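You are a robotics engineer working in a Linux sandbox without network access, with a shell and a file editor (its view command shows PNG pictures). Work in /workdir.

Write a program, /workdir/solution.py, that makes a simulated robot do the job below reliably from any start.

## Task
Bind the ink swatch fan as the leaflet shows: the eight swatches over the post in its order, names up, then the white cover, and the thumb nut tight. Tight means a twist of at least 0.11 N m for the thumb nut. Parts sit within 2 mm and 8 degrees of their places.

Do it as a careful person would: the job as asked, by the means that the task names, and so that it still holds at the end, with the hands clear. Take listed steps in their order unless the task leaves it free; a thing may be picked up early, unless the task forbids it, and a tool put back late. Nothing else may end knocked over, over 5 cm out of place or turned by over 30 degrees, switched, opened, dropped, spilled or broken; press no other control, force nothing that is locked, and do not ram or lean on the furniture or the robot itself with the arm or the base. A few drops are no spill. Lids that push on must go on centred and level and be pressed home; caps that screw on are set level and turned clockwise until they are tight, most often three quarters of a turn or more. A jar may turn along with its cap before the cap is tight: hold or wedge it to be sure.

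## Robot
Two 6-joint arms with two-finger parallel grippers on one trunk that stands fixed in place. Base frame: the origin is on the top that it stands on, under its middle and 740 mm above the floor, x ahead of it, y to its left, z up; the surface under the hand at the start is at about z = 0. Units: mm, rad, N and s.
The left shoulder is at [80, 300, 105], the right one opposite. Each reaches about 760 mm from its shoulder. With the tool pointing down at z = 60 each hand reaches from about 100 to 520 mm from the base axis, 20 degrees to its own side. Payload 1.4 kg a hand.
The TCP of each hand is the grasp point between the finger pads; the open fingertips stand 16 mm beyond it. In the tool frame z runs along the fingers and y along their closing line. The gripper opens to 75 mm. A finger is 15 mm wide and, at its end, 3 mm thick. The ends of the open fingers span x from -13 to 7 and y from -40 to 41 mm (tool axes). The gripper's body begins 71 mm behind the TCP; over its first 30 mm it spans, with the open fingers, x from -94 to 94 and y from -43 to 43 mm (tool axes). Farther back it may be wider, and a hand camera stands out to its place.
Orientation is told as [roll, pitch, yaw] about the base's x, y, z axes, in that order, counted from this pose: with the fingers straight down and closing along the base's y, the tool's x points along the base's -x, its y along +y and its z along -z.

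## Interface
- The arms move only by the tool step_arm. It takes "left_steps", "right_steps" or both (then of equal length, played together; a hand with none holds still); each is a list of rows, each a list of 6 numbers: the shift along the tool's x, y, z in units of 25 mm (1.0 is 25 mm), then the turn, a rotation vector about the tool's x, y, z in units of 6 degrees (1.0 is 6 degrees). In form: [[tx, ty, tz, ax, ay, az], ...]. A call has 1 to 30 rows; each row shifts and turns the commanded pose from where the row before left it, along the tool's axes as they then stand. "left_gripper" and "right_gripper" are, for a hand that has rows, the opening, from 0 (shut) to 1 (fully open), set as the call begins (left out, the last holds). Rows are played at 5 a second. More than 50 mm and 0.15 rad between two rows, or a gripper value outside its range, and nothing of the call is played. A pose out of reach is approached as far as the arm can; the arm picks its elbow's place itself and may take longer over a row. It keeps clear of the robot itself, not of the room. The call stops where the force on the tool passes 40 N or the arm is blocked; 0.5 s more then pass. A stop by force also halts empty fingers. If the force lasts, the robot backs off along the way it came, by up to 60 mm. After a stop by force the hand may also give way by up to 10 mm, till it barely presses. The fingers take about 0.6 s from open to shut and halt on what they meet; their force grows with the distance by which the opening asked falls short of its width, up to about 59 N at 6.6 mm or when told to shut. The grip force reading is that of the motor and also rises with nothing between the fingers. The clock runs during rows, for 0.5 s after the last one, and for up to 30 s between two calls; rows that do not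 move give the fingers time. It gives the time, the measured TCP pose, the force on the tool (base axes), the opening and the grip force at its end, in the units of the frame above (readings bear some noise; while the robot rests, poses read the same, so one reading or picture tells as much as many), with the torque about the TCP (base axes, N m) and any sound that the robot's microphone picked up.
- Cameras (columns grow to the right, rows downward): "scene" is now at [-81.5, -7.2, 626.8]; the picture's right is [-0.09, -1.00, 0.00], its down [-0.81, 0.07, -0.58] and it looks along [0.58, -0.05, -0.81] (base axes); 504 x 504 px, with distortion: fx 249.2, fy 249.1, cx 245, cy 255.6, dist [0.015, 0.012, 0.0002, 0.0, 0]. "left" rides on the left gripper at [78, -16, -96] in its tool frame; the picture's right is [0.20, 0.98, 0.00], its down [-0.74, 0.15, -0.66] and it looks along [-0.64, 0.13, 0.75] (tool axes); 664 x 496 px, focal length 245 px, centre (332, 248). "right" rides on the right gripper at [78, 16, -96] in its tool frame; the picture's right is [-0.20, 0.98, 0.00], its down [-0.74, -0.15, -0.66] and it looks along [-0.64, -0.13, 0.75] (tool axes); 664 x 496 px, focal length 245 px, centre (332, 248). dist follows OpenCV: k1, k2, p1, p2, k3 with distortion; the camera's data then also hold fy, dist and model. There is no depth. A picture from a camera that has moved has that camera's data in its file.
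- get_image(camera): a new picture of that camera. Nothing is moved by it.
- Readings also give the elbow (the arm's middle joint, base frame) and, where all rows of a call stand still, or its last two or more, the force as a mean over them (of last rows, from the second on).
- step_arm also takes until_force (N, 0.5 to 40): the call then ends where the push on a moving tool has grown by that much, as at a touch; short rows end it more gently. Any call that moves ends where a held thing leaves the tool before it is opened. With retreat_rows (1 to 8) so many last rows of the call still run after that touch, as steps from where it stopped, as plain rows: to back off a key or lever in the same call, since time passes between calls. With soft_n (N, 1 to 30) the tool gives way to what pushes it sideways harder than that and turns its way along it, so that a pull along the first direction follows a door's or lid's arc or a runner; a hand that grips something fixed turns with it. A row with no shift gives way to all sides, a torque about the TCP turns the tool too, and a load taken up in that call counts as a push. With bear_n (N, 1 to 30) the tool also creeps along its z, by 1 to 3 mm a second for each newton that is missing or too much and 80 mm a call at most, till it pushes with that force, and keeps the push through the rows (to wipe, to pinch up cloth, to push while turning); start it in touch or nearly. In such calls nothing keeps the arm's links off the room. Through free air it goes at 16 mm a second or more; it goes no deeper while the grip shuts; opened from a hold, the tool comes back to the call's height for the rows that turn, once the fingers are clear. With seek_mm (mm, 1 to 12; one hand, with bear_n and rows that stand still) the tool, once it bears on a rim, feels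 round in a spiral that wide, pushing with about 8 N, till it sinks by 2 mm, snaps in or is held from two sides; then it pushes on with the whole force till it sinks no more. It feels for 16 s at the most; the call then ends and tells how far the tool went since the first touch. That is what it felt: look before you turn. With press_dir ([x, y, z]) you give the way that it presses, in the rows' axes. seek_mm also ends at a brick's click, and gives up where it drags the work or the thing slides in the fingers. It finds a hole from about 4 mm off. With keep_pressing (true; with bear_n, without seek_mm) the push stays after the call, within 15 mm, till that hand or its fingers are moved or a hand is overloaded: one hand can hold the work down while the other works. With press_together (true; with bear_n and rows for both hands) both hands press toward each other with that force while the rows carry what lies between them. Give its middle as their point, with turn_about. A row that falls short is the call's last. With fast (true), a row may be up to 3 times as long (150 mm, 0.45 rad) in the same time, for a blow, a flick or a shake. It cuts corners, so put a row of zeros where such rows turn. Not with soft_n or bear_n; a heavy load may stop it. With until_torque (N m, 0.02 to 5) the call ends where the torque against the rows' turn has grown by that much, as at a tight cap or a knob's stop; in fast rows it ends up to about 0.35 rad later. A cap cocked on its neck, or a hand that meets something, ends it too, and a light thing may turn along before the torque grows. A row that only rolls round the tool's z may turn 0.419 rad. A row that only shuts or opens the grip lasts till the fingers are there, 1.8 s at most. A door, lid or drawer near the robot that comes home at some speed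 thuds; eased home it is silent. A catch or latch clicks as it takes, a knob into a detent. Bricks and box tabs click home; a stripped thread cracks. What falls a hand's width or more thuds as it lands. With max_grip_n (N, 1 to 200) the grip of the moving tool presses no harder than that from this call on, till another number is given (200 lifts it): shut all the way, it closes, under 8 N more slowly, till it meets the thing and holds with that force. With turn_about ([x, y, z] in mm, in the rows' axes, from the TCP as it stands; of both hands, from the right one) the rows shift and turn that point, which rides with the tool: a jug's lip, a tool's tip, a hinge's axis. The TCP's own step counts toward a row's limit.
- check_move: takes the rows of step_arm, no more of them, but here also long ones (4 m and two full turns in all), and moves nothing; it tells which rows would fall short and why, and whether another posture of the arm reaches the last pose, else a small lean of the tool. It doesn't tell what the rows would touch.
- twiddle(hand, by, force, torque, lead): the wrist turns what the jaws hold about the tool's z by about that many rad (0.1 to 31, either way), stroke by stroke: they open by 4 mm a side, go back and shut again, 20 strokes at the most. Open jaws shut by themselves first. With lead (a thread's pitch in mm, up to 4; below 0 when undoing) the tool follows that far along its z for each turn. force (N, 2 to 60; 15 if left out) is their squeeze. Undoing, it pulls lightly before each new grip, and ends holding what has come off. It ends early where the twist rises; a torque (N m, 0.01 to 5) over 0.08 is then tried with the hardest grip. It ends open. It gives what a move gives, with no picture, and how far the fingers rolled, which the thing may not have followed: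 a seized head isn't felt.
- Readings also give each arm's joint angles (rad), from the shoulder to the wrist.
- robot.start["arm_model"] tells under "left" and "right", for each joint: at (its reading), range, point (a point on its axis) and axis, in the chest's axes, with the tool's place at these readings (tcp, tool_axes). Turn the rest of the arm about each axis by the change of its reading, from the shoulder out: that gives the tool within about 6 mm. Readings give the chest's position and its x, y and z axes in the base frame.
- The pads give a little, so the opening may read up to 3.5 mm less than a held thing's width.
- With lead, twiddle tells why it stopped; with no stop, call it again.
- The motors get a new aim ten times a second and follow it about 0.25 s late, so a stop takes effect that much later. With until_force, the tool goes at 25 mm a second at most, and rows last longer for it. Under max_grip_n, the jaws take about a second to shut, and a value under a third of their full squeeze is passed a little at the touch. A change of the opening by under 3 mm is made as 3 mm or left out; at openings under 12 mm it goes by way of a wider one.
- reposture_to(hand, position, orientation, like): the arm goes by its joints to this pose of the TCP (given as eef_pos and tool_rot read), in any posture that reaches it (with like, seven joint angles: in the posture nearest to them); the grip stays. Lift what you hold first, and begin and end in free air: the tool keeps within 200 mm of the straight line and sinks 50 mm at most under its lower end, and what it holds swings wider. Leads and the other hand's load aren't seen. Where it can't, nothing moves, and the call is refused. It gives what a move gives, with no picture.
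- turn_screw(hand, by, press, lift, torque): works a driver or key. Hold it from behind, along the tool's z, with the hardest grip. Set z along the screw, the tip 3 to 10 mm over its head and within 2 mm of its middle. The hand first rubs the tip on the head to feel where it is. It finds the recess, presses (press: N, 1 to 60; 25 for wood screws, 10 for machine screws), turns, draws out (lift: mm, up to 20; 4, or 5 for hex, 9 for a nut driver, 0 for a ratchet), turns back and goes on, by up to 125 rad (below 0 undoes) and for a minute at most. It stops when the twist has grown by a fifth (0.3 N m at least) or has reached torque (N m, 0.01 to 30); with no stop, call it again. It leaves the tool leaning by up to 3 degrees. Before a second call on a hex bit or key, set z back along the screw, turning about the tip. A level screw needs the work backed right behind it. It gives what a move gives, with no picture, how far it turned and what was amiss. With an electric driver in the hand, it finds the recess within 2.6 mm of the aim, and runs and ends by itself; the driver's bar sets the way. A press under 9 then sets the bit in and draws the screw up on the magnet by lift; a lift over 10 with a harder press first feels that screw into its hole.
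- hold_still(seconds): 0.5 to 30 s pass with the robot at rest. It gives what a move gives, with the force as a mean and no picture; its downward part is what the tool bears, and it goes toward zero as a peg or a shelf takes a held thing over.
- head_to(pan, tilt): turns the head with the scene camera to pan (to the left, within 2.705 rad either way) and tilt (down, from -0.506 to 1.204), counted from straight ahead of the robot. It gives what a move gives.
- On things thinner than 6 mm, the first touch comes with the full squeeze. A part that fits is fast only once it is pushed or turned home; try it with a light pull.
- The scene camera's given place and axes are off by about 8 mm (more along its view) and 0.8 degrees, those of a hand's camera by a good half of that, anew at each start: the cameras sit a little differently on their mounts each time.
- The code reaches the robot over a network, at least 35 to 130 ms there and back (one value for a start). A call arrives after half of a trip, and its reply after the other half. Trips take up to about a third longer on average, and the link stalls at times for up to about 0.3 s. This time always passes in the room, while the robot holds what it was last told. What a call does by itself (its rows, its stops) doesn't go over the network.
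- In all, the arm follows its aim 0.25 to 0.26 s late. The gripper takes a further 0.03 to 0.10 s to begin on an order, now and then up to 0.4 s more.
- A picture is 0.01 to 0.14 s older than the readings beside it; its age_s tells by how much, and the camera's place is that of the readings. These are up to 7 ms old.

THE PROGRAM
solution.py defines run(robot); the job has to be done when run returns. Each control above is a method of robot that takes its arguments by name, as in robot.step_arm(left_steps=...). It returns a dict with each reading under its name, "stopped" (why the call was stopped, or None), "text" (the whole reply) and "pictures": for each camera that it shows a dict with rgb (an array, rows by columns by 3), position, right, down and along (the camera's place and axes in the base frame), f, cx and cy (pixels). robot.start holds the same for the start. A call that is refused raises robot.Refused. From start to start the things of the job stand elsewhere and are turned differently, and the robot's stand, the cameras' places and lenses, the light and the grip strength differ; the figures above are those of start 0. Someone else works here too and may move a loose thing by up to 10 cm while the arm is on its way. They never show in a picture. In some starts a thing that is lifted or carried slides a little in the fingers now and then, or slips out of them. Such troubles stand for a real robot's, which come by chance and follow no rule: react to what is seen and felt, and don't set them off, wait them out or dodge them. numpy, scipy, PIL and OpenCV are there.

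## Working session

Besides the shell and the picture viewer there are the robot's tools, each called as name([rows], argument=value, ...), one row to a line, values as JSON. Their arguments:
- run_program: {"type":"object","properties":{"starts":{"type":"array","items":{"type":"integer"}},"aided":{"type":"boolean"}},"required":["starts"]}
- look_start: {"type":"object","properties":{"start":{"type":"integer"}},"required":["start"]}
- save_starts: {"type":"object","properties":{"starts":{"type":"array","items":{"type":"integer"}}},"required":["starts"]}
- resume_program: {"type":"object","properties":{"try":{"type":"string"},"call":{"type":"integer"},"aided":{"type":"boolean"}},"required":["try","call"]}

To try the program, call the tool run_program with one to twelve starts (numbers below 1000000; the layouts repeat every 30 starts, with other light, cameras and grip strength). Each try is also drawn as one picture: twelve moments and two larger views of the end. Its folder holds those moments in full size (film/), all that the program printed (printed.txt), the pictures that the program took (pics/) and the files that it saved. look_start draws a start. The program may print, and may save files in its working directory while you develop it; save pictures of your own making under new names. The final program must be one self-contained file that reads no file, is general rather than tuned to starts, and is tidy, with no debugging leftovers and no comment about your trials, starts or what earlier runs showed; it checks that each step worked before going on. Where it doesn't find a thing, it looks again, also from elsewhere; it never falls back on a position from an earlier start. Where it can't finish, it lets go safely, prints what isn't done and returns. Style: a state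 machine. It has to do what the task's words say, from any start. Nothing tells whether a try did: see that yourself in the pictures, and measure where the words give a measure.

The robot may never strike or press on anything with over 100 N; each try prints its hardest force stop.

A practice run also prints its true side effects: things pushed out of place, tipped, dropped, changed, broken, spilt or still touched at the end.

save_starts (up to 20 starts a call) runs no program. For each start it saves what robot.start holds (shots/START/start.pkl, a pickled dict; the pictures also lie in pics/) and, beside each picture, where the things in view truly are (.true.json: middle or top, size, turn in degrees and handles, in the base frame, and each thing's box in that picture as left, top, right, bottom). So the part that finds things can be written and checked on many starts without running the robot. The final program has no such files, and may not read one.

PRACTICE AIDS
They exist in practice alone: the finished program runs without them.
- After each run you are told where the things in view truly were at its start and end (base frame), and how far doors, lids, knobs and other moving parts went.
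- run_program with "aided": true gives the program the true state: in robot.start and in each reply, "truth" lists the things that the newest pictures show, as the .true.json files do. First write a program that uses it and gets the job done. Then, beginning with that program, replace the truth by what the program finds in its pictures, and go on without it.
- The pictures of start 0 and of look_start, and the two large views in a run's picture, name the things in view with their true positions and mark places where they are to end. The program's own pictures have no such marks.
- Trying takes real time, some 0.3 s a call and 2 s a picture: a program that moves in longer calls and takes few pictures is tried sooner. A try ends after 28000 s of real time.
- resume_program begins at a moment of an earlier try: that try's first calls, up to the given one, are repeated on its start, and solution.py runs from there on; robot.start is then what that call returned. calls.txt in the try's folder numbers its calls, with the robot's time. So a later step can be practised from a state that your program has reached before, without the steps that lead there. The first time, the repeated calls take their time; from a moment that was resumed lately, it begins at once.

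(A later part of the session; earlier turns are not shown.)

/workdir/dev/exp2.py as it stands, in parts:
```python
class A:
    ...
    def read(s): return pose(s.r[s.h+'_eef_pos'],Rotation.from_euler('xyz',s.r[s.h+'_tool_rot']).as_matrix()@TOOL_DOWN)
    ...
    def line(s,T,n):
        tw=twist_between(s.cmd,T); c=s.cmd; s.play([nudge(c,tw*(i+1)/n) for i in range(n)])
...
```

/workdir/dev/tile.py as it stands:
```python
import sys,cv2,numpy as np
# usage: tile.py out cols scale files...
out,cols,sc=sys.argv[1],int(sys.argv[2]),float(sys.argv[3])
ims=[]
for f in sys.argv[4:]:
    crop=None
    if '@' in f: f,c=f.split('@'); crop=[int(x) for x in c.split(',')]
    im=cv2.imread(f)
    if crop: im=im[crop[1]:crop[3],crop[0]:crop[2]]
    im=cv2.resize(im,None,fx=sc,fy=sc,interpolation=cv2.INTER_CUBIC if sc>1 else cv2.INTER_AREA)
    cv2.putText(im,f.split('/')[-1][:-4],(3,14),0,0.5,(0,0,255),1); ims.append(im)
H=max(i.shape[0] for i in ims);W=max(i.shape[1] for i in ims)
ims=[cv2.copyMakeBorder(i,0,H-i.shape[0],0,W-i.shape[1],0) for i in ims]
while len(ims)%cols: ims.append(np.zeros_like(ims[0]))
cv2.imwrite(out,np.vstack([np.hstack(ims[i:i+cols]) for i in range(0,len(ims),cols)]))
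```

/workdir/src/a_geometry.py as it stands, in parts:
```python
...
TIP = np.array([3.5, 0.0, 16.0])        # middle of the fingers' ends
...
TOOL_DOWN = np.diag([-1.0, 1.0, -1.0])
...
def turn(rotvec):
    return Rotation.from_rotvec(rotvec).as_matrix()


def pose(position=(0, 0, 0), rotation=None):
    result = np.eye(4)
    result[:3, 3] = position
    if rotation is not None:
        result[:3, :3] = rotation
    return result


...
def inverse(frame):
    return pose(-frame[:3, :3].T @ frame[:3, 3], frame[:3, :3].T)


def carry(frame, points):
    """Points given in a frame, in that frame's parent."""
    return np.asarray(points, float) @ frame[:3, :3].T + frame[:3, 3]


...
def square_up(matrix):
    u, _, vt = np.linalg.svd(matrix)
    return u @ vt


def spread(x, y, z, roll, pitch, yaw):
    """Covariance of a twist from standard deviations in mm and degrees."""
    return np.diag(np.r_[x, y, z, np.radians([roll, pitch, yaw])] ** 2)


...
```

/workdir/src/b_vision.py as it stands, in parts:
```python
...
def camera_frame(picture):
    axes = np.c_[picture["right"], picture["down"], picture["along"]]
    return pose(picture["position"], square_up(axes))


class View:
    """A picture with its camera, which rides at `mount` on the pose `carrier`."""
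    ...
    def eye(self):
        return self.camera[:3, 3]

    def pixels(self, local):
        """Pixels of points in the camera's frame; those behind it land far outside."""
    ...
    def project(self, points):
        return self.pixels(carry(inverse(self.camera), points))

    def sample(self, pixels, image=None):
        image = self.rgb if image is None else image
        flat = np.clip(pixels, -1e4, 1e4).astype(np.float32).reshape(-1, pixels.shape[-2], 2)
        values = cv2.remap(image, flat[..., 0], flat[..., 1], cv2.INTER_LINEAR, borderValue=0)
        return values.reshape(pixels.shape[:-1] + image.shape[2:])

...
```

View /workdir/start0/pics/000_scene.png

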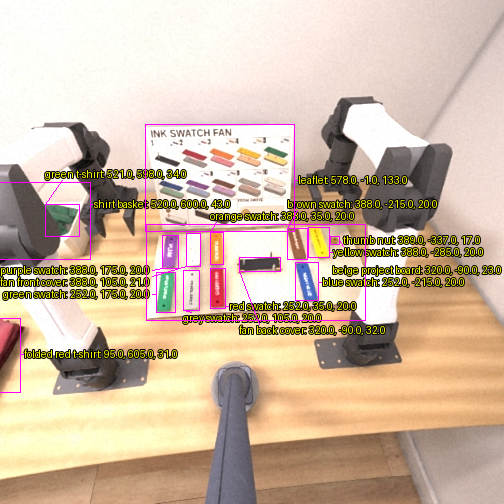

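```bash
cd /workdir; cat runs/005_start2/printed.txt; ls runs/003_start2 runs/003_start2/* | head -80; cat shots/2/pics/000_scene.true.json | python3 -c "
import json,sys
d=json.load(sys.stdin)
print({k:v for k,v in d.items() if k!='things'})
for t in d['things']: print(t)"
```

```text
(array([0. , 0.4, 1.3, 1.4, 1.6, 0. ]), np.float64(0.14280621739428812)) [0.009, 0.442, 0.0, 1.325, 1.393, 1.564, 0.009]
int rms by iteration [[1.13, 0.85, 1.99], [0.37, 0.5, 1.41], [0.41, 0.92, 0.8], [0.66, 0.85, 0.73], [0.81, 0.31, 0.9], [0.58, 0.46, 0.69]] first mean [-0.3  0.1  0.4]
d8 rms by iteration [[0.73, 1.51, 1.14], [0.19, 0.64, 1.36], [0.53, 0.69, 0.91]] first mean [-0.3  1.4 -0.4]
d14 rms by iteration [[1.03, 2.29, 0.96], [1.01, 0.53, 0.94], [0.54, 0.59, 0.77]] first mean [ 0.7  2.2 -0.6]
d14big rms by iteration [[1.32, 3.11, 1.26], [0.88, 0.91, 0.94], [0.41, 0.71, 0.64]] first mean [ 0.9  3.1 -1. ]
d26 rms by iteration [[1.88, 4.01, 2.43], [0.71, 0.72, 0.86], [0.51, 0.65, 0.68]] first mean [ 1.4  4.  -2.4]
down [[0.2, -0.2, 0.0], [0.9, -0.9, -1.8], [1.4, -1.4, -2.2], [0.4, -0.6, -4.7], [0.3, -1.0, -6.9], [0.3, -0.2, -8.0]]
down [[0.6, -0.2, -0.1], [0.2, 0.0, -1.8], [1.1, -0.7, -2.5], [1.2, -1.4, -3.9], [0.0, -0.3, -6.8], [1.0, -0.6, -7.2]]
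down [[0.1, -0.4, -0.1], [0.5, -0.9, -0.9], [0.2, -1.1, -2.2], [0.8, -1.6, -3.0], [-0.2, -0.8, -6.3], [0.3, -1.3, -7.6]]
down dither [[2.3, -1.2, -0.7], [1.9, -1.7, -3.6], [1.6, -0.7, -6.7], [1.3, -0.9, -9.0]]
down dither [[0.4, 0.0, -2.1], [0.3, -0.7, -5.1], [0.5, -0.1, -7.4], [-0.4, -0.4, -10.3]]
down dither [[0.2, -0.1, -1.8], [0.9, -1.3, -3.8], [0.7, 0.4, -7.7], [0.9, -0.3, -9.6]]
runs/003_start2/calls.txt
runs/003_start2/film.png
runs/003_start2/log.pkl
runs/003_start2/printed.txt
runs/003_start2/solution.py

runs/003_start2:
calls.txt
film
film.png
log.pkl
pics
printed.txt
solution.py

runs/003_start2/film:
00_0s.png
01_6s.png
02_11s.png
03_17s.png
04_22s.png
05_27s.png
06_33s.png
07_38s.png
08_44s.png
09_52s.png
10_53s.png
11_53s.png

runs/003_start2/pics:
000_left.json
000_left.png
000_right.json
000_right.png
000_scene.json
000_scene.png
006_left.json
006_left.png
009_left.json
009_left.png
011_left.json
011_left.png
013_left.json
013_left.png
016_left.json
016_left.png
061_left.json
061_left.png
064_right.json
064_right.png
067_right.json
067_right.png
069_right.json
069_right.png
070_scene.json
070_scene.png
{'time_s': 0.0}
{'name': 'red swatch', 'centre': [252.0, 135.0, 20.0], 'size': [120.0, 38.0, 2.0], 'yaw': 0.0, 'tilt': 0, 'foot_top_z': [19.0, 21.0], 'box': [194, 248, 214, 288]}
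{'name': 'orange swatch', 'centre': [388.0, 135.0, 20.0], 'size': [120.0, 38.0, 2.0], 'yaw': -180.0, 'tilt': 0, 'foot_top_z': [19.0, 21.0], 'box': [202, 211, 219, 244]}
{'name': 'yellow swatch', 'centre': [388.0, -185.0, 20.0], 'size': [120.0, 38.0, 2.0], 'yaw': 0.0, 'tilt': 0, 'foot_top_z': [19.0, 21.0], 'box': [312, 216, 329, 250]}
{'name': 'green swatch', 'centre': [252.0, 275.0, 20.0], 'size': [120.0, 38.0, 2.0], 'yaw': 0.0, 'tilt': 0, 'foot_top_z': [19.0, 21.0], 'box': [140, 245, 164, 285]}
{'name': 'blue swatch', 'centre': [252.0, -115.0, 20.0], 'size': [120.0, 38.0, 2.0], 'yaw': -180.0, 'tilt': 0, 'foot_top_z': [19.0, 21.0], 'box': [291, 252, 307, 293]}
{'name': 'purple swatch', 'centre': [388.0, 275.0, 20.0], 'size': [120.0, 38.0, 2.0], 'yaw': -180.0, 'tilt': 0, 'foot_top_z': [19.0, 21.0], 'box': [153, 209, 174, 241]}
{'name': 'brown swatch', 'centre': [388.0, -115.0, 20.0], 'size': [120.0, 38.0, 2.0], 'yaw': 0.0, 'tilt': 0, 'foot_top_z': [19.0, 21.0], 'box': [289, 215, 304, 248]}
{'name': 'grey swatch', 'centre': [252.0, 205.0, 20.0], 'size': [120.0, 38.0, 2.0], 'yaw': -180.0, 'tilt': 0, 'foot_top_z': [19.0, 21.0], 'box': [167, 247, 189, 286]}
{'name': 'fan front cover', 'centre': [388.0, 205.0, 21.0], 'size': [120.0, 38.0, 3.0], 'yaw': 0.0, 'tilt': 0, 'foot_top_z': [19.0, 22.0], 'box': [177, 210, 197, 243]}
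{'name': 'thumb nut', 'centre': [413.0, -233.0, 17.0], 'size': [24.0, 24.0, 13.0], 'yaw': 114.0, 'tilt': 0, 'foot_top_z': [10.0, 23.0], 'box': [331, 222, 340, 231]}
{'name': 'fan back cover', 'centre': [320.0, 10.0, 32.0], 'size': [120.0, 38.0, 32.0], 'yaw': -90.0, 'tilt': 0, 'foot_top_z': [16.0, 48.0], 'box': [230, 241, 274, 256]}
{'name': 'beige project board', 'centre': [320.0, 10.0, 23.0], 'size': [620.0, 280.0, 45.0], 'yaw': -90.0, 'tilt': 0, 'foot_top_z': [0.0, 45.0], 'box': [129, 208, 374, 304]}
{'name': 'leaflet', 'centre': [580.0, 10.0, 133.0], 'size': [420.0, 193.0, 265.0], 'yaw': -90.0, 'tilt': 0, 'foot_top_z': [0.0, 265.0], 'box': [181, 94, 341, 212]}
{'name': 'green t-shirt', 'centre': [521.0, 698.0, 34.0], 'corners': [[432.0, 677.0, 77.0], [592.0, 594.0, 6.0], [614.0, 748.0, 5.0], [423.0, 775.0, 23.0]], 'top_z': 104.0, 'own_corners': [[489.0, 687.0, 13.0], [515.0, 680.0, 5.0], [579.0, 612.0, 5.0], [494.0, 798.0, 6.0]], 'lies_open': 0.21, 'neck': [565.0, 715.0, 6.0], 'box': [2, 171, 21, 200]}
{'name': 'shirt basket', 'centre': [520.0, 700.0, 43.0], 'size': [320.0, 250.0, 85.0], 'yaw': -90.0, 'tilt': 0, 'foot_top_z': [0.0, 85.0], 'box': [-18, 142, 106, 220]}
```

```bash
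cd /workdir; ls runs/004_start0/p | head -60; python3 dev/tile.py view/t.png 3 0.8 runs/003_start2/pics/{006,009,011,013,016,061}_left.png
```

```text
0.png
1.png
10.png
11.png
12.png
13.png
14.png
15.png
16.png
17.png
18.png
19.png
2.png
20.png
21.png
22.png
23.png
24.png
25.png
26.png
27.png
28.png
29.png
3.png
30.png
31.png
32.png
33.png
34.png
35.png
36.png
37.png
38.png
39.png
4.png
40.png
41.png
42.png
43.png
44.png
5.png
6.png
7.png
8.png
9.png
```

View /workdir/view/t.png

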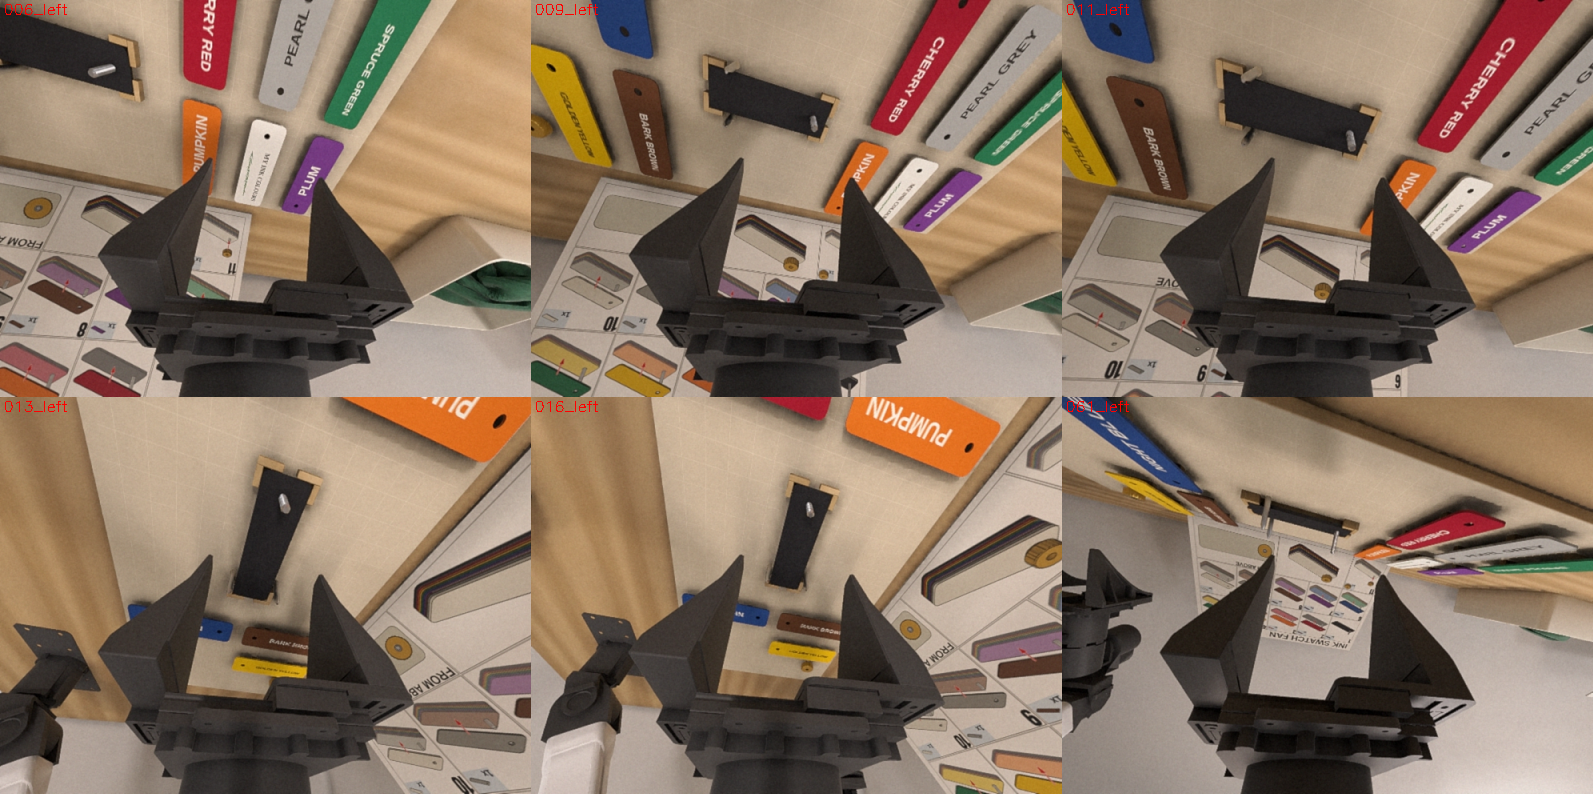

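```bash
cd /workdir; python3 dev/tile.py view/t.png 3 2.6 shots/{0,1,2,16}/pics/000_left.png@230,170,440,290 shots/{0,1,2,16,28}/pics/000_right.png@230,170,440,290; cat dev/m6.py dev/m7.py
```

```text
import sys; sys.path.insert(0,'dev')
from vis import *
o=[]
for s in (0,28,16):
    st=pickle.load(open(f'shots/{s}/start.pkl','rb')); th=json.load(open(f'shots/{s}/pics/000_scene.true.json'))['things']; b={t['name']:t for t in th}['fan back cover']['centre']
    o.append(Cam(st['pictures']['scene']).top(b[0]-165,b[0]+165,b[1]-332,b[1]+332,19,1))
a=np.hstack(o); o=[pickle.load(open(f'shots/{s}/start.pkl','rb'))['pictures'][h]['rgb'][:300] for s,h in((1,'left'),(11,'left'),(25,'left'),(3,'right'),(16,'right'),(22,'left'))]
cv2.imwrite('view/t.png',np.vstack([a.astype(np.uint8),np.hstack(o[:3]),np.hstack(o[3:])])[...,::-1])
import sys; sys.path.insert(0,'dev')
from kin import *
np.set_printoptions(suppress=True,linewidth=200,precision=1)
for s in(0,15):
    st,L=pickle.load(open(f'runs/004_start{s}/log.pkl','rb')); A=Arm(st,'left'); pq=None;pc=None;k=0
    for e in L:
        if e[0]=='move' and e[1]=='left':
            r=e[2]; qr=np.array(r['left_joint angles'])[J]; q,_=A.ik(np.array(r['left_eef_pos']),rot(r['left_tool_rot']),qr); c,_=A.ik(*e[3],qr); k+=1
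            if pq is not None and k<26 and (s==0 or k<16): print(k,'dcmd',np.round((c-pc)*1000).astype(int),'dq',np.round((q-pq)*1000).astype(int),'lag',np.round((c-q)*1000).astype(int))
            pq,pc=q,c
```

View /workdir/view/t.png

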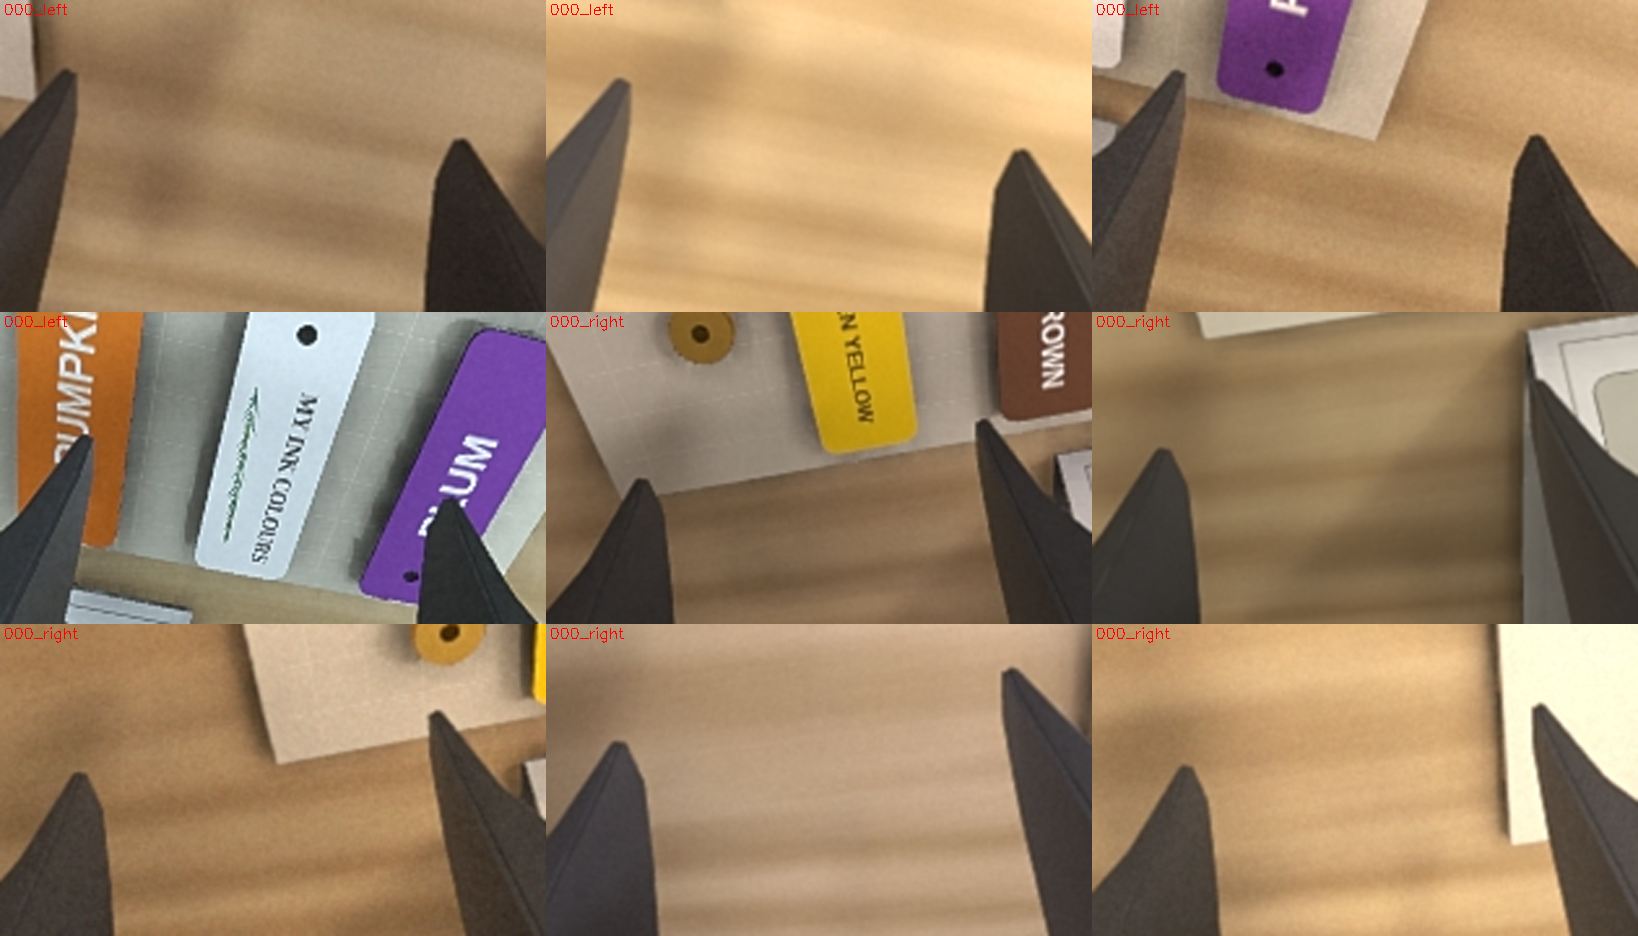

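```bash
cd /workdir; cat > dev/t_tips.py <<'E'
import pickle
exec(open('src/a_geometry.py').read()+open('src/b_vision.py').read())
np.set_printoptions(suppress=True,linewidth=200,precision=2)
ims=[];M={}
for s in range(30):
    st=pickle.load(open(f'shots/{s}/start.pkl','rb'))
    for h in('left','right'):
        im=st['pictures'][h]['rgb'].astype(np.float32); ims.append(im if h=='left' else im[:,::-1].copy())
        T=pose(st[h+'_eef_pos'],Rotation.from_euler('xyz',st[h+'_tool_rot']).as_matrix()@TOOL_DOWN)
        M.setdefault(h,[]).append(inverse(T)@camera_frame(st['pictures'][h]))
for h in M: print(h,np.mean(M[h],0).round(4),np.std(M[h],0).round(3),sep='\n')
def dark(im): 
    g=im.max(2); d=np.median(g[225:250,225:245]); b=np.percentile(g[150:260,280:380],50); return np.clip((b-g)/(b-d),0,1).astype(np.float32)
D=[dark(i) for i in ims]
out=[]
for c in((256,198),(407,224)):
    x,y=c; ref=D[0][y-10:y+24,x-18:x+18]
    for it in range(3):
        P=[];A=[]
        for d in D:
            r=cv2.matchTemplate(d[y-35:y+49,x-43:x+43],ref,cv2.TM_CCOEFF_NORMED); i,j=np.unravel_index(r.argmax(),r.shape)
            dx=.5*(r[i,j-1]-r[i,j+1])/(r[i,j-1]-2*r[i,j]+r[i,j+1]); dy=.5*(r[i-1,j]-r[i+1,j])/(r[i-1,j]-2*r[i,j]+r[i+1,j])
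            p=np.array([j+dx-25+x,i+dy-25+y]); P.append(p)
            u,v=np.meshgrid(np.arange(-18,18,.125),np.arange(-10,24,.125)); A.append(cv2.remap(d,(u+p[0]).astype('f'),(v+p[1]).astype('f'),cv2.INTER_LINEAR))
        m=np.median(A,0); ref=m[::8,::8].copy()
    P=np.array(P); print('mean',P.mean(0),P[::2].mean(0),P[1::2].mean(0),'std',P.std(0))
    cs,_=cv2.findContours((m>.5).astype(np.uint8),0,1); cc=max(cs,key=len); ap=cv2.approxPolyDP(cc,2.0,True)[:,0]/8+(-18,-10); print(ap.tolist())
    out.append(cv2.resize(m*255,None,fx=2,fy=2)); M[c]=P
sep=np.linalg.norm(M[(256,198)]-M[(407,224)],axis=1); print(sep.round(1),sep.mean(),sep.std())
d=M[(407,224)]-M[(256,198)]; print(np.degrees(np.arctan2(d[:,1],d[:,0])).round(1))
cv2.imwrite('view/t.png',np.hstack(out))
v=View(st['pictures']['left']); 
for p in([7,-37.5,16],[7,-40.5,16],[0,-37.5,16],[7,37.5,16],[7,40.5,16],[0,37.5,16]): print(p,v.pixels(carry(inverse(M['left'][0]),[p]))[0])
E
python3 dev/t_tips.py
```

```text
left
[[  0.2   -0.74  -0.64  78.42]
 [  0.98   0.15   0.13 -16.26]
 [  0.    -0.66   0.75 -96.75]
 [  0.     0.     0.     1.  ]]
[[0.   0.   0.   0.63]
 [0.   0.   0.   0.36]
 [0.   0.   0.   0.51]
 [0.   0.   0.   0.  ]]
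right
[[ -0.2   -0.74  -0.64  78.58]
 [  0.98  -0.15  -0.13  16.28]
 [ -0.    -0.66   0.75 -96.44]
 [  0.     0.     0.     1.  ]]
[[0.   0.   0.   1.02]
 [0.   0.   0.   0.8 ]
 [0.   0.   0.   0.33]
 [0.   0.   0.   0.  ]]Traceback (most recent call last):
  File "/workdir/dev/t_tips.py", line 22, in <module>
    dx=.5*(r[i,j-1]-r[i,j+1])/(r[i,j-1]-2*r[i,j]+r[i,j+1]); dy=.5*(r[i-1,j]-r[i+1,j])/(r[i-1,j]-2*r[i,j]+r[i+1,j])
                    ~^^^^^^^
IndexError: index 51 is out of bounds for axis 1 with size 51
```

View /workdir/view/t.png

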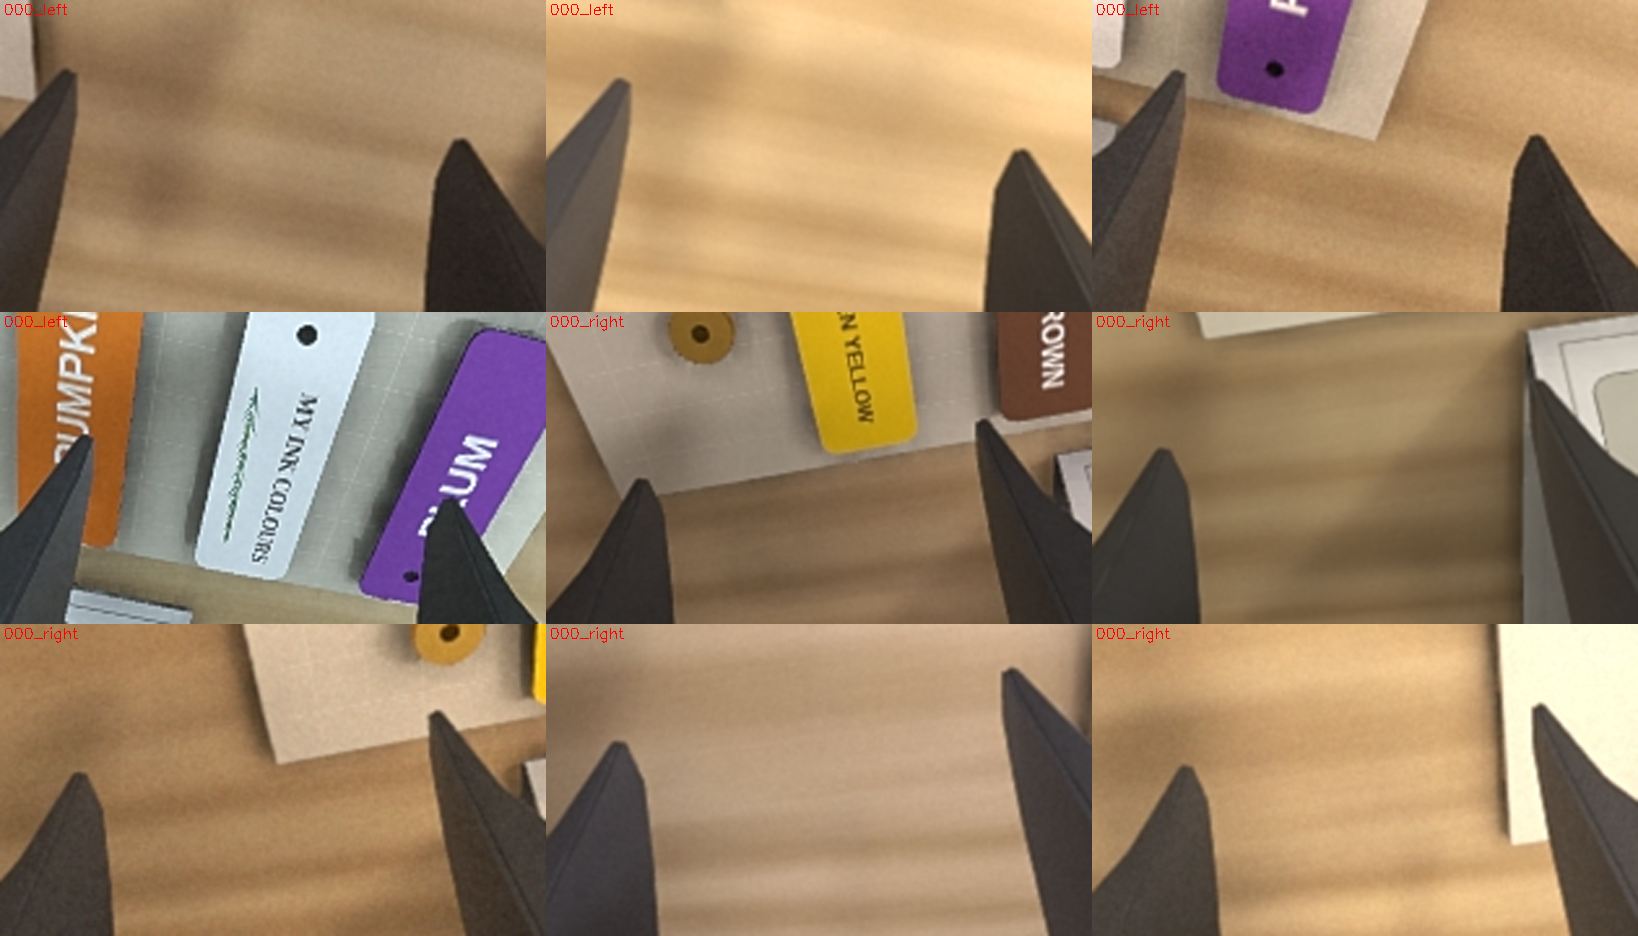

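```bash
cd /workdir; sed -i 's/i,j=np.unravel_index(r.argmax(),r.shape)/i,j=np.array(np.unravel_index(r[1:-1,1:-1].argmax(),r[1:-1,1:-1].shape))+1/; s/precision=2/precision=4/' dev/t_tips.py; python3 dev/t_tips.py
```

```text
left
[[  0.2031  -0.7383  -0.6432  78.4191]
 [  0.9792   0.1533   0.1333 -16.2645]
 [  0.0002  -0.6569   0.754  -96.755 ]
 [  0.       0.       0.       1.    ]]
[[0.001 0.001 0.001 0.634]
 [0.    0.001 0.001 0.357]
 [0.001 0.001 0.001 0.506]
 [0.    0.    0.    0.   ]]
right
[[ -0.2027  -0.7383  -0.6433  78.5756]
 [  0.9792  -0.1529  -0.1331  16.2751]
 [ -0.0001  -0.6569   0.754  -96.4399]
 [  0.       0.       0.       1.    ]]
[[0.001 0.001 0.001 1.018]
 [0.    0.001 0.001 0.795]
 [0.001 0.001 0.001 0.334]
 [0.    0.    0.    0.   ]]
mean [260.5755 202.1941] [260.5974 201.5062] [260.5537 202.882 ] std [8.4399 9.4454]
[[3.0, -2.25], [0.125, -4.125], [-1.875, -3.625], [-18.0, 14.375], [-18.0, 23.875], [1.625, 23.875], [3.375, 13.375], [3.375, -1.25]]
mean [396.7414 225.8535] [403.3284 227.731 ] [390.1543 223.976 ] std [48.2555  7.6735]
[[-2.75, -1.875], [-4.25, 0.5], [-9.25, 11.375], [-10.125, 15.125], [-10.875, 23.875], [17.875, 23.875], [17.875, 23.125], [2.75, -1.0], [1.625, -2.125], [0.625, -2.5]]
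[154.  121.6 155.8 140.5 141.6 140.  142.1 145.1 142.6 232.3 141.2 135.5 141.7 152.9 140.3 151.5 144.7 141.5 136.7 153.  140.8 130.5 149.4 165.3 144.1 142.2 148.2 138.1 143.4 147.1 139.5 151.2 178.6
 153.7 139.5 149.4 134.1 166.2 147.8 132.6 142.7 136.5 144.3 143.8 135.1 126.2 135.6 149.  145.5 142.7 145.3 142.4 141.7 146.9 152.3 143.6 168.2 140.4 150.1 151.6] 146.33985577303477 14.63594950817498
[   9.2   -4.8    9.4   13.8    9.     8.6    9.7    9.7    9.7 -178.2    9.6    9.2    9.9    9.4    8.7    9.6    9.1    8.3   27.2    9.1    8.6   12.8    9.    16.9    9.6    9.8    9.6    9.2
    9.7    8.4    9.7    9.1   19.1   10.2    9.3    9.8    4.2   -5.    13.    13.9    9.     8.6    9.7    9.2   21.5    7.2    9.3    9.     9.9    8.8   10.1    9.6    8.2    8.6    9.     9.1
    3.2    7.8    9.7    9.2]
[7, -37.5, 16] [265.2881 200.5028]
[7, -40.5, 16] [259.4696 199.4764]
[0, -37.5, 16] [264.9308 211.6123]
[7, 37.5, 16] [400.0238 224.2705]
[7, 40.5, 16] [405.0169 225.1513]
[0, 37.5, 16] [395.4385 233.867 ][ WARN:0@1.695] global loadsave.cpp:1063 imwrite_ Unsupported depth image for selected encoder is fallbacked to CV_8U.
```

View /workdir/view/t.png

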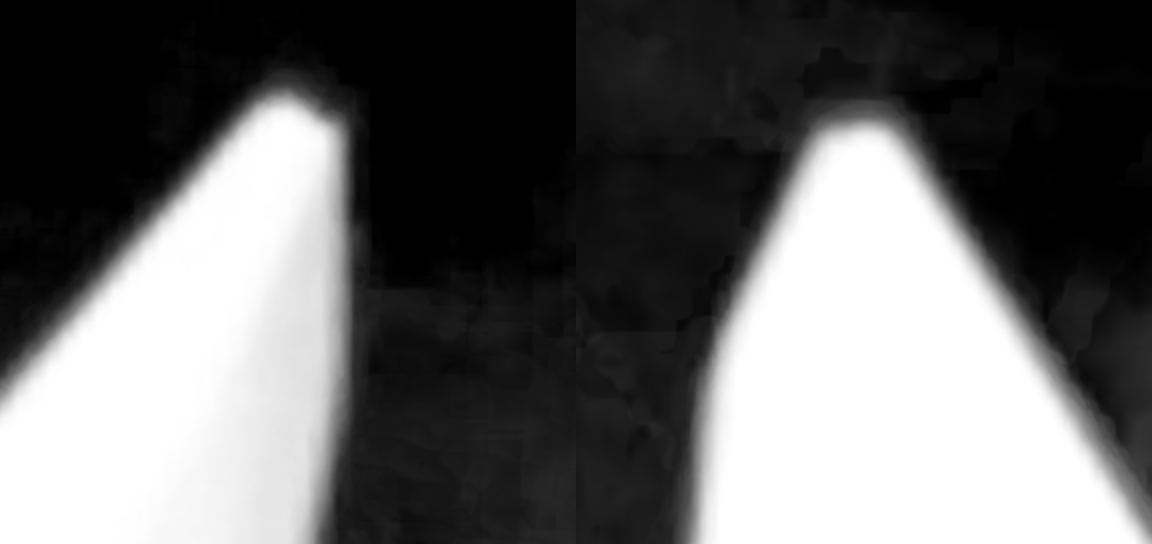

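```bash
cd /workdir; cat > dev/t_tips2.py <<'E'
import pickle,time
exec(open('src/a_geometry.py').read()+open('src/b_vision.py').read())
np.set_printoptions(suppress=True,linewidth=200,precision=2)
MOUNT={'left':pose((78.4,-16.27,-96.5),square_up(np.array([[.2029,-.7383,-.6432],[.9792,.1531,.1332],[0,-.6569,.754]]))),
'right':pose((78.4,16.27,-96.5),square_up(np.array([[-.2029,-.7383,-.6432],[.9792,-.1531,-.1332],[0,-.6569,.754]])))}
def rim(g):
    return [(g[0],g[1],0),(7+g[5],g[2],16),(7,37.5,16),(g[3],37.5,16),(g[4],37.5,6)]
def outline(g):
    P=[];D=[]
    for s in(1,-1):
        c=np.array(rim(g))*(1,s,1)
        for a,b in zip(c,c[1:]):
            n=int(np.linalg.norm(b-a)/.7); t=(np.arange(n)[:,None]+.5)/n
            P.append(a+t*(b-a)); D.append(np.tile(s*(b-a),(n,1)))
    return np.vstack(P),np.vstack(D)
def random_search(score,doubt,blurs):
    random=np.random.default_rng(0); mean,cov,stiff=np.zeros(6),1.5*doubt,np.linalg.inv(doubt)
    for blur in blurs:
        tw=mean+random.standard_normal((700,6))@np.linalg.cholesky(cov).T
        sc=score(tw,blur)-.3*((tw@stiff)*tw).sum(1); el=tw[np.argsort(-sc)[:35]]
        mean,cov=el.mean(0),1.5*np.cov(el.T)+.0002*doubt
    return mean
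def calib(pic,h,g):
    v=View(pic,np.eye(4),MOUNT[h]); P,D=outline(g); al=v.project(P+.01*D)-v.project(P); n=al[:,::-1]*(-1,1); n/=np.linalg.norm(n,axis=1,keepdims=True)
    top=v.rgb.max(2); level=np.percentile(top[255:300,190:470],25)
    def score(tw,blur):
        moved=(P-TIP-tw[:,None,:3])@turn(tw[:,3:])+TIP; px=v.project(moved); soft=cv2.GaussianBlur(v.rgb,(0,0),blur); d=max(blur,1.0)
        a,b=v.sample(px-d*n,soft),v.sample(px+d*n,soft)
        deep=v.sample(px-(d+1)*n,top)
        return (np.sqrt(np.linalg.norm(b-a,axis=2))*(b.max(2)>a.max(2))/(1+(deep/(2.5*level))**4)).sum(1)/3
    tw=random_search(score,spread(5,5,5,.4,.4,.4),(4,3,2.5,2,1.5,1,.7,.5,.5))
    return tw,score(tw[None],.5)[0],v,P,n
if __name__=='__main__':
    g=[7,47,40.3,0,-8,0]
    st=pickle.load(open('shots/0/start.pkl','rb')); tw,sc,v,P,n=calib(st['pictures']['left'],'left',g); print(tw,sc)
    px=v.project((P-TIP-tw[:3])@turn(tw[3:])+TIP); im=cv2.resize(v.rgb[180:270,230:440],None,fx=8,fy=8,interpolation=cv2.INTER_CUBIC)
    for p,q in zip(px,n): a=(p-(230,180)+.5)*8; cv2.line(im,tuple(a.astype(int)),tuple((a+6*q).astype(int)),(0,255,0))
    cv2.imwrite('view/t.png',im[...,::-1].clip(0,255).astype(np.uint8))
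E
python3 dev/t_tips2.py
```

```text
[-3.64  1.11  6.28 -0.01 -0.02  0.01] 269.09106
```

View /workdir/view/t.png

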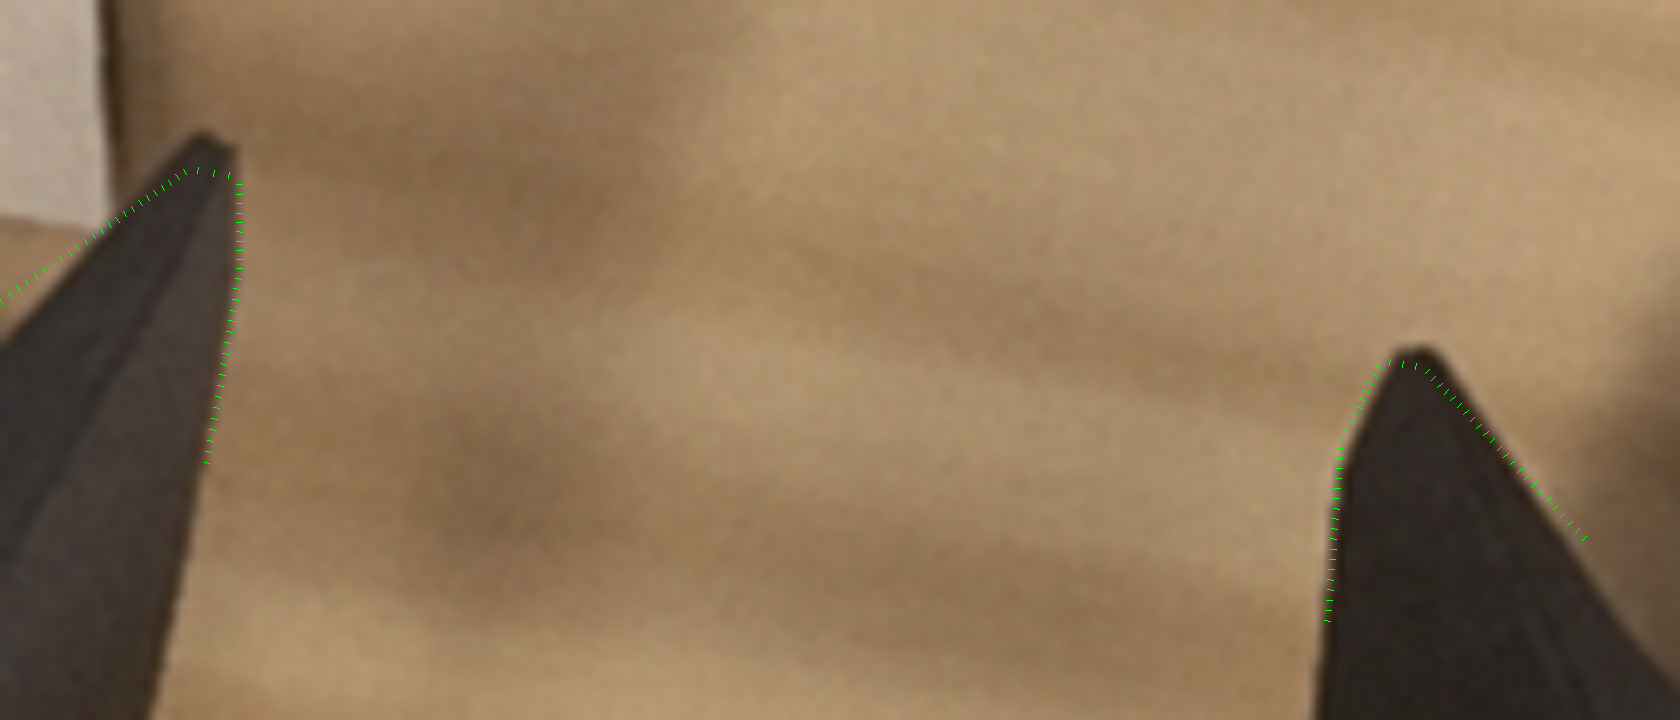

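```bash
cd /workdir; cat > dev/t_tips3.py <<'E'
import sys; sys.path.insert(0,'dev')
from t_tips2 import *
from scipy.optimize import minimize
g=np.array([5,44,40,0,-8,0.])
pics=[(pickle.load(open(f'shots/{s}/start.pkl','rb'))['pictures'][h],h) for s in range(30) for h in('left','right')]
def ol(g):
    P=[];D=[]
    for s in(1,-1):
        c=np.array(rim(g))*(1,s,1)
        for a,b,n in zip(c,c[1:],(24,4,10,18)):
            t=(np.arange(n)[:,None]+.5)/n; P.append(a+t*(b-a)); D.append(np.tile(s*(b-a),(n,1)))
    return np.vstack(P),np.vstack(D)
for it in range(4):
    R=[calib(p,h,g) for p,h in pics[:30]]; S=[cv2.GaussianBlur(r[2].rgb,(0,0),.7) for r in R]
    def f(g):
        P,D=ol(g); t=0
        for (tw,sc,v,_,_),soft in zip(R,S):
            m=(P-TIP-tw[:3])@turn(tw[3:])+TIP; px=v.project(m); al=v.project(m+.01*D)-px; n=al[:,::-1]*(-1,1); n/=np.linalg.norm(n,axis=1,keepdims=True)
            t+=np.sqrt(np.linalg.norm(v.sample(px-n,soft)-v.sample(px+n,soft),axis=1)).sum()
        return -t
    r=minimize(f,g,method='Nelder-Mead',options=dict(initial_simplex=np.vstack([g,g+np.eye(6)*.7]),maxfev=400)); g=r.x; print(g,r.fun)
R=[calib(p,h,g) for p,h in pics]; T=np.array([r[0] for r in R]); T[:,3:]*=57.3
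print(T.mean(0),T.std(0)); print(np.array([r[1] for r in R]).round(0))
ims=[]
for tw,sc,v,P,n in R:
    px=v.project((P-TIP-tw[:3])@turn(tw[3:])+TIP); im=cv2.resize(v.rgb[175:275,220:440],None,fx=1.5,fy=1.5,interpolation=cv2.INTER_CUBIC)
    for p in px[::2]: a=((p-(220,175)+.5)*1.5).astype(int); im[min(a[1],149),np.clip(a[0],0,329)]=(0,255,0)
    ims.append(im)
cv2.imwrite('view/t.png',np.vstack([np.hstack(ims[i:i+6]) for i in range(0,60,6)])[...,::-1].clip(0,255).astype(np.uint8))
for s in(0,15,18):
    st,L=pickle.load(open(f'runs/004_start{s}/log.pkl','rb'))
    for h in('left','right'):
        T=np.array([calib(e[2]['pictures'][h],h,g)[0] for e in L if e[0]=='pic' and e[1]==h][:14]); T[:,3:]*=57.3; print(s,h,np.median(T,0),T.std(0))
E
time python3 dev/t_tips3.py
```

```text
[  5.87  43.69  40.57  -3.56 -13.35  -0.67] -32715.419921875
[  6.1   43.58  40.32  -4.25 -13.49  -0.38] -33196.7578125
[  6.29  43.46  40.18  -4.31 -13.58  -0.19] -33247.07421875
[  6.37  43.41  40.14  -4.21 -13.53  -0.13] -33260.98828125
[ 0.07 -0.55  1.11  0.07  0.13 -0.01] [4.19 2.84 4.21 0.25 0.11 0.25]
[397. 390. 451. 369. 414. 397. 396. 378. 377. 350. 399. 400. 439. 435. 457. 456. 404. 350. 415. 440. 443. 362. 512. 463. 329. 341. 488. 419. 490. 442. 452. 419. 420. 419. 476. 426. 381. 378. 381.
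 457. 400. 458. 401. 383. 293. 389. 389. 378. 392. 348. 445. 296. 416. 410. 469. 401. 512. 497. 389. 439.]
0 left [-6.25  1.06  7.28 -0.15  0.14  0.17] [0.09 0.05 0.18 0.12 0.13 0.12]
0 right [ 9.    1.81 -3.83  0.2   0.01  0.12] [0.26 0.15 0.59 0.3  0.09 0.14]
15 left [ 1.93 -0.05 -2.64  0.01  0.43 -0.05] [0.03 0.03 0.07 0.05 0.08 0.05]
15 right [-7.62  0.43  3.13  0.12  0.06  0.08] [0.04 0.07 0.21 0.1  0.12 0.12]
18 left [-3.92 -8.    1.69 -0.28  0.31 -0.09] [0.05 0.02 0.06 0.06 0.12 0.07]
18 right [ 1.55  3.12  4.75  0.2   0.04 -0.01] [0.07 0.02 0.15 0.08 0.09 0.1 ]
real	0m58.380s
user	0m55.642s
sys	0m2.888s
```

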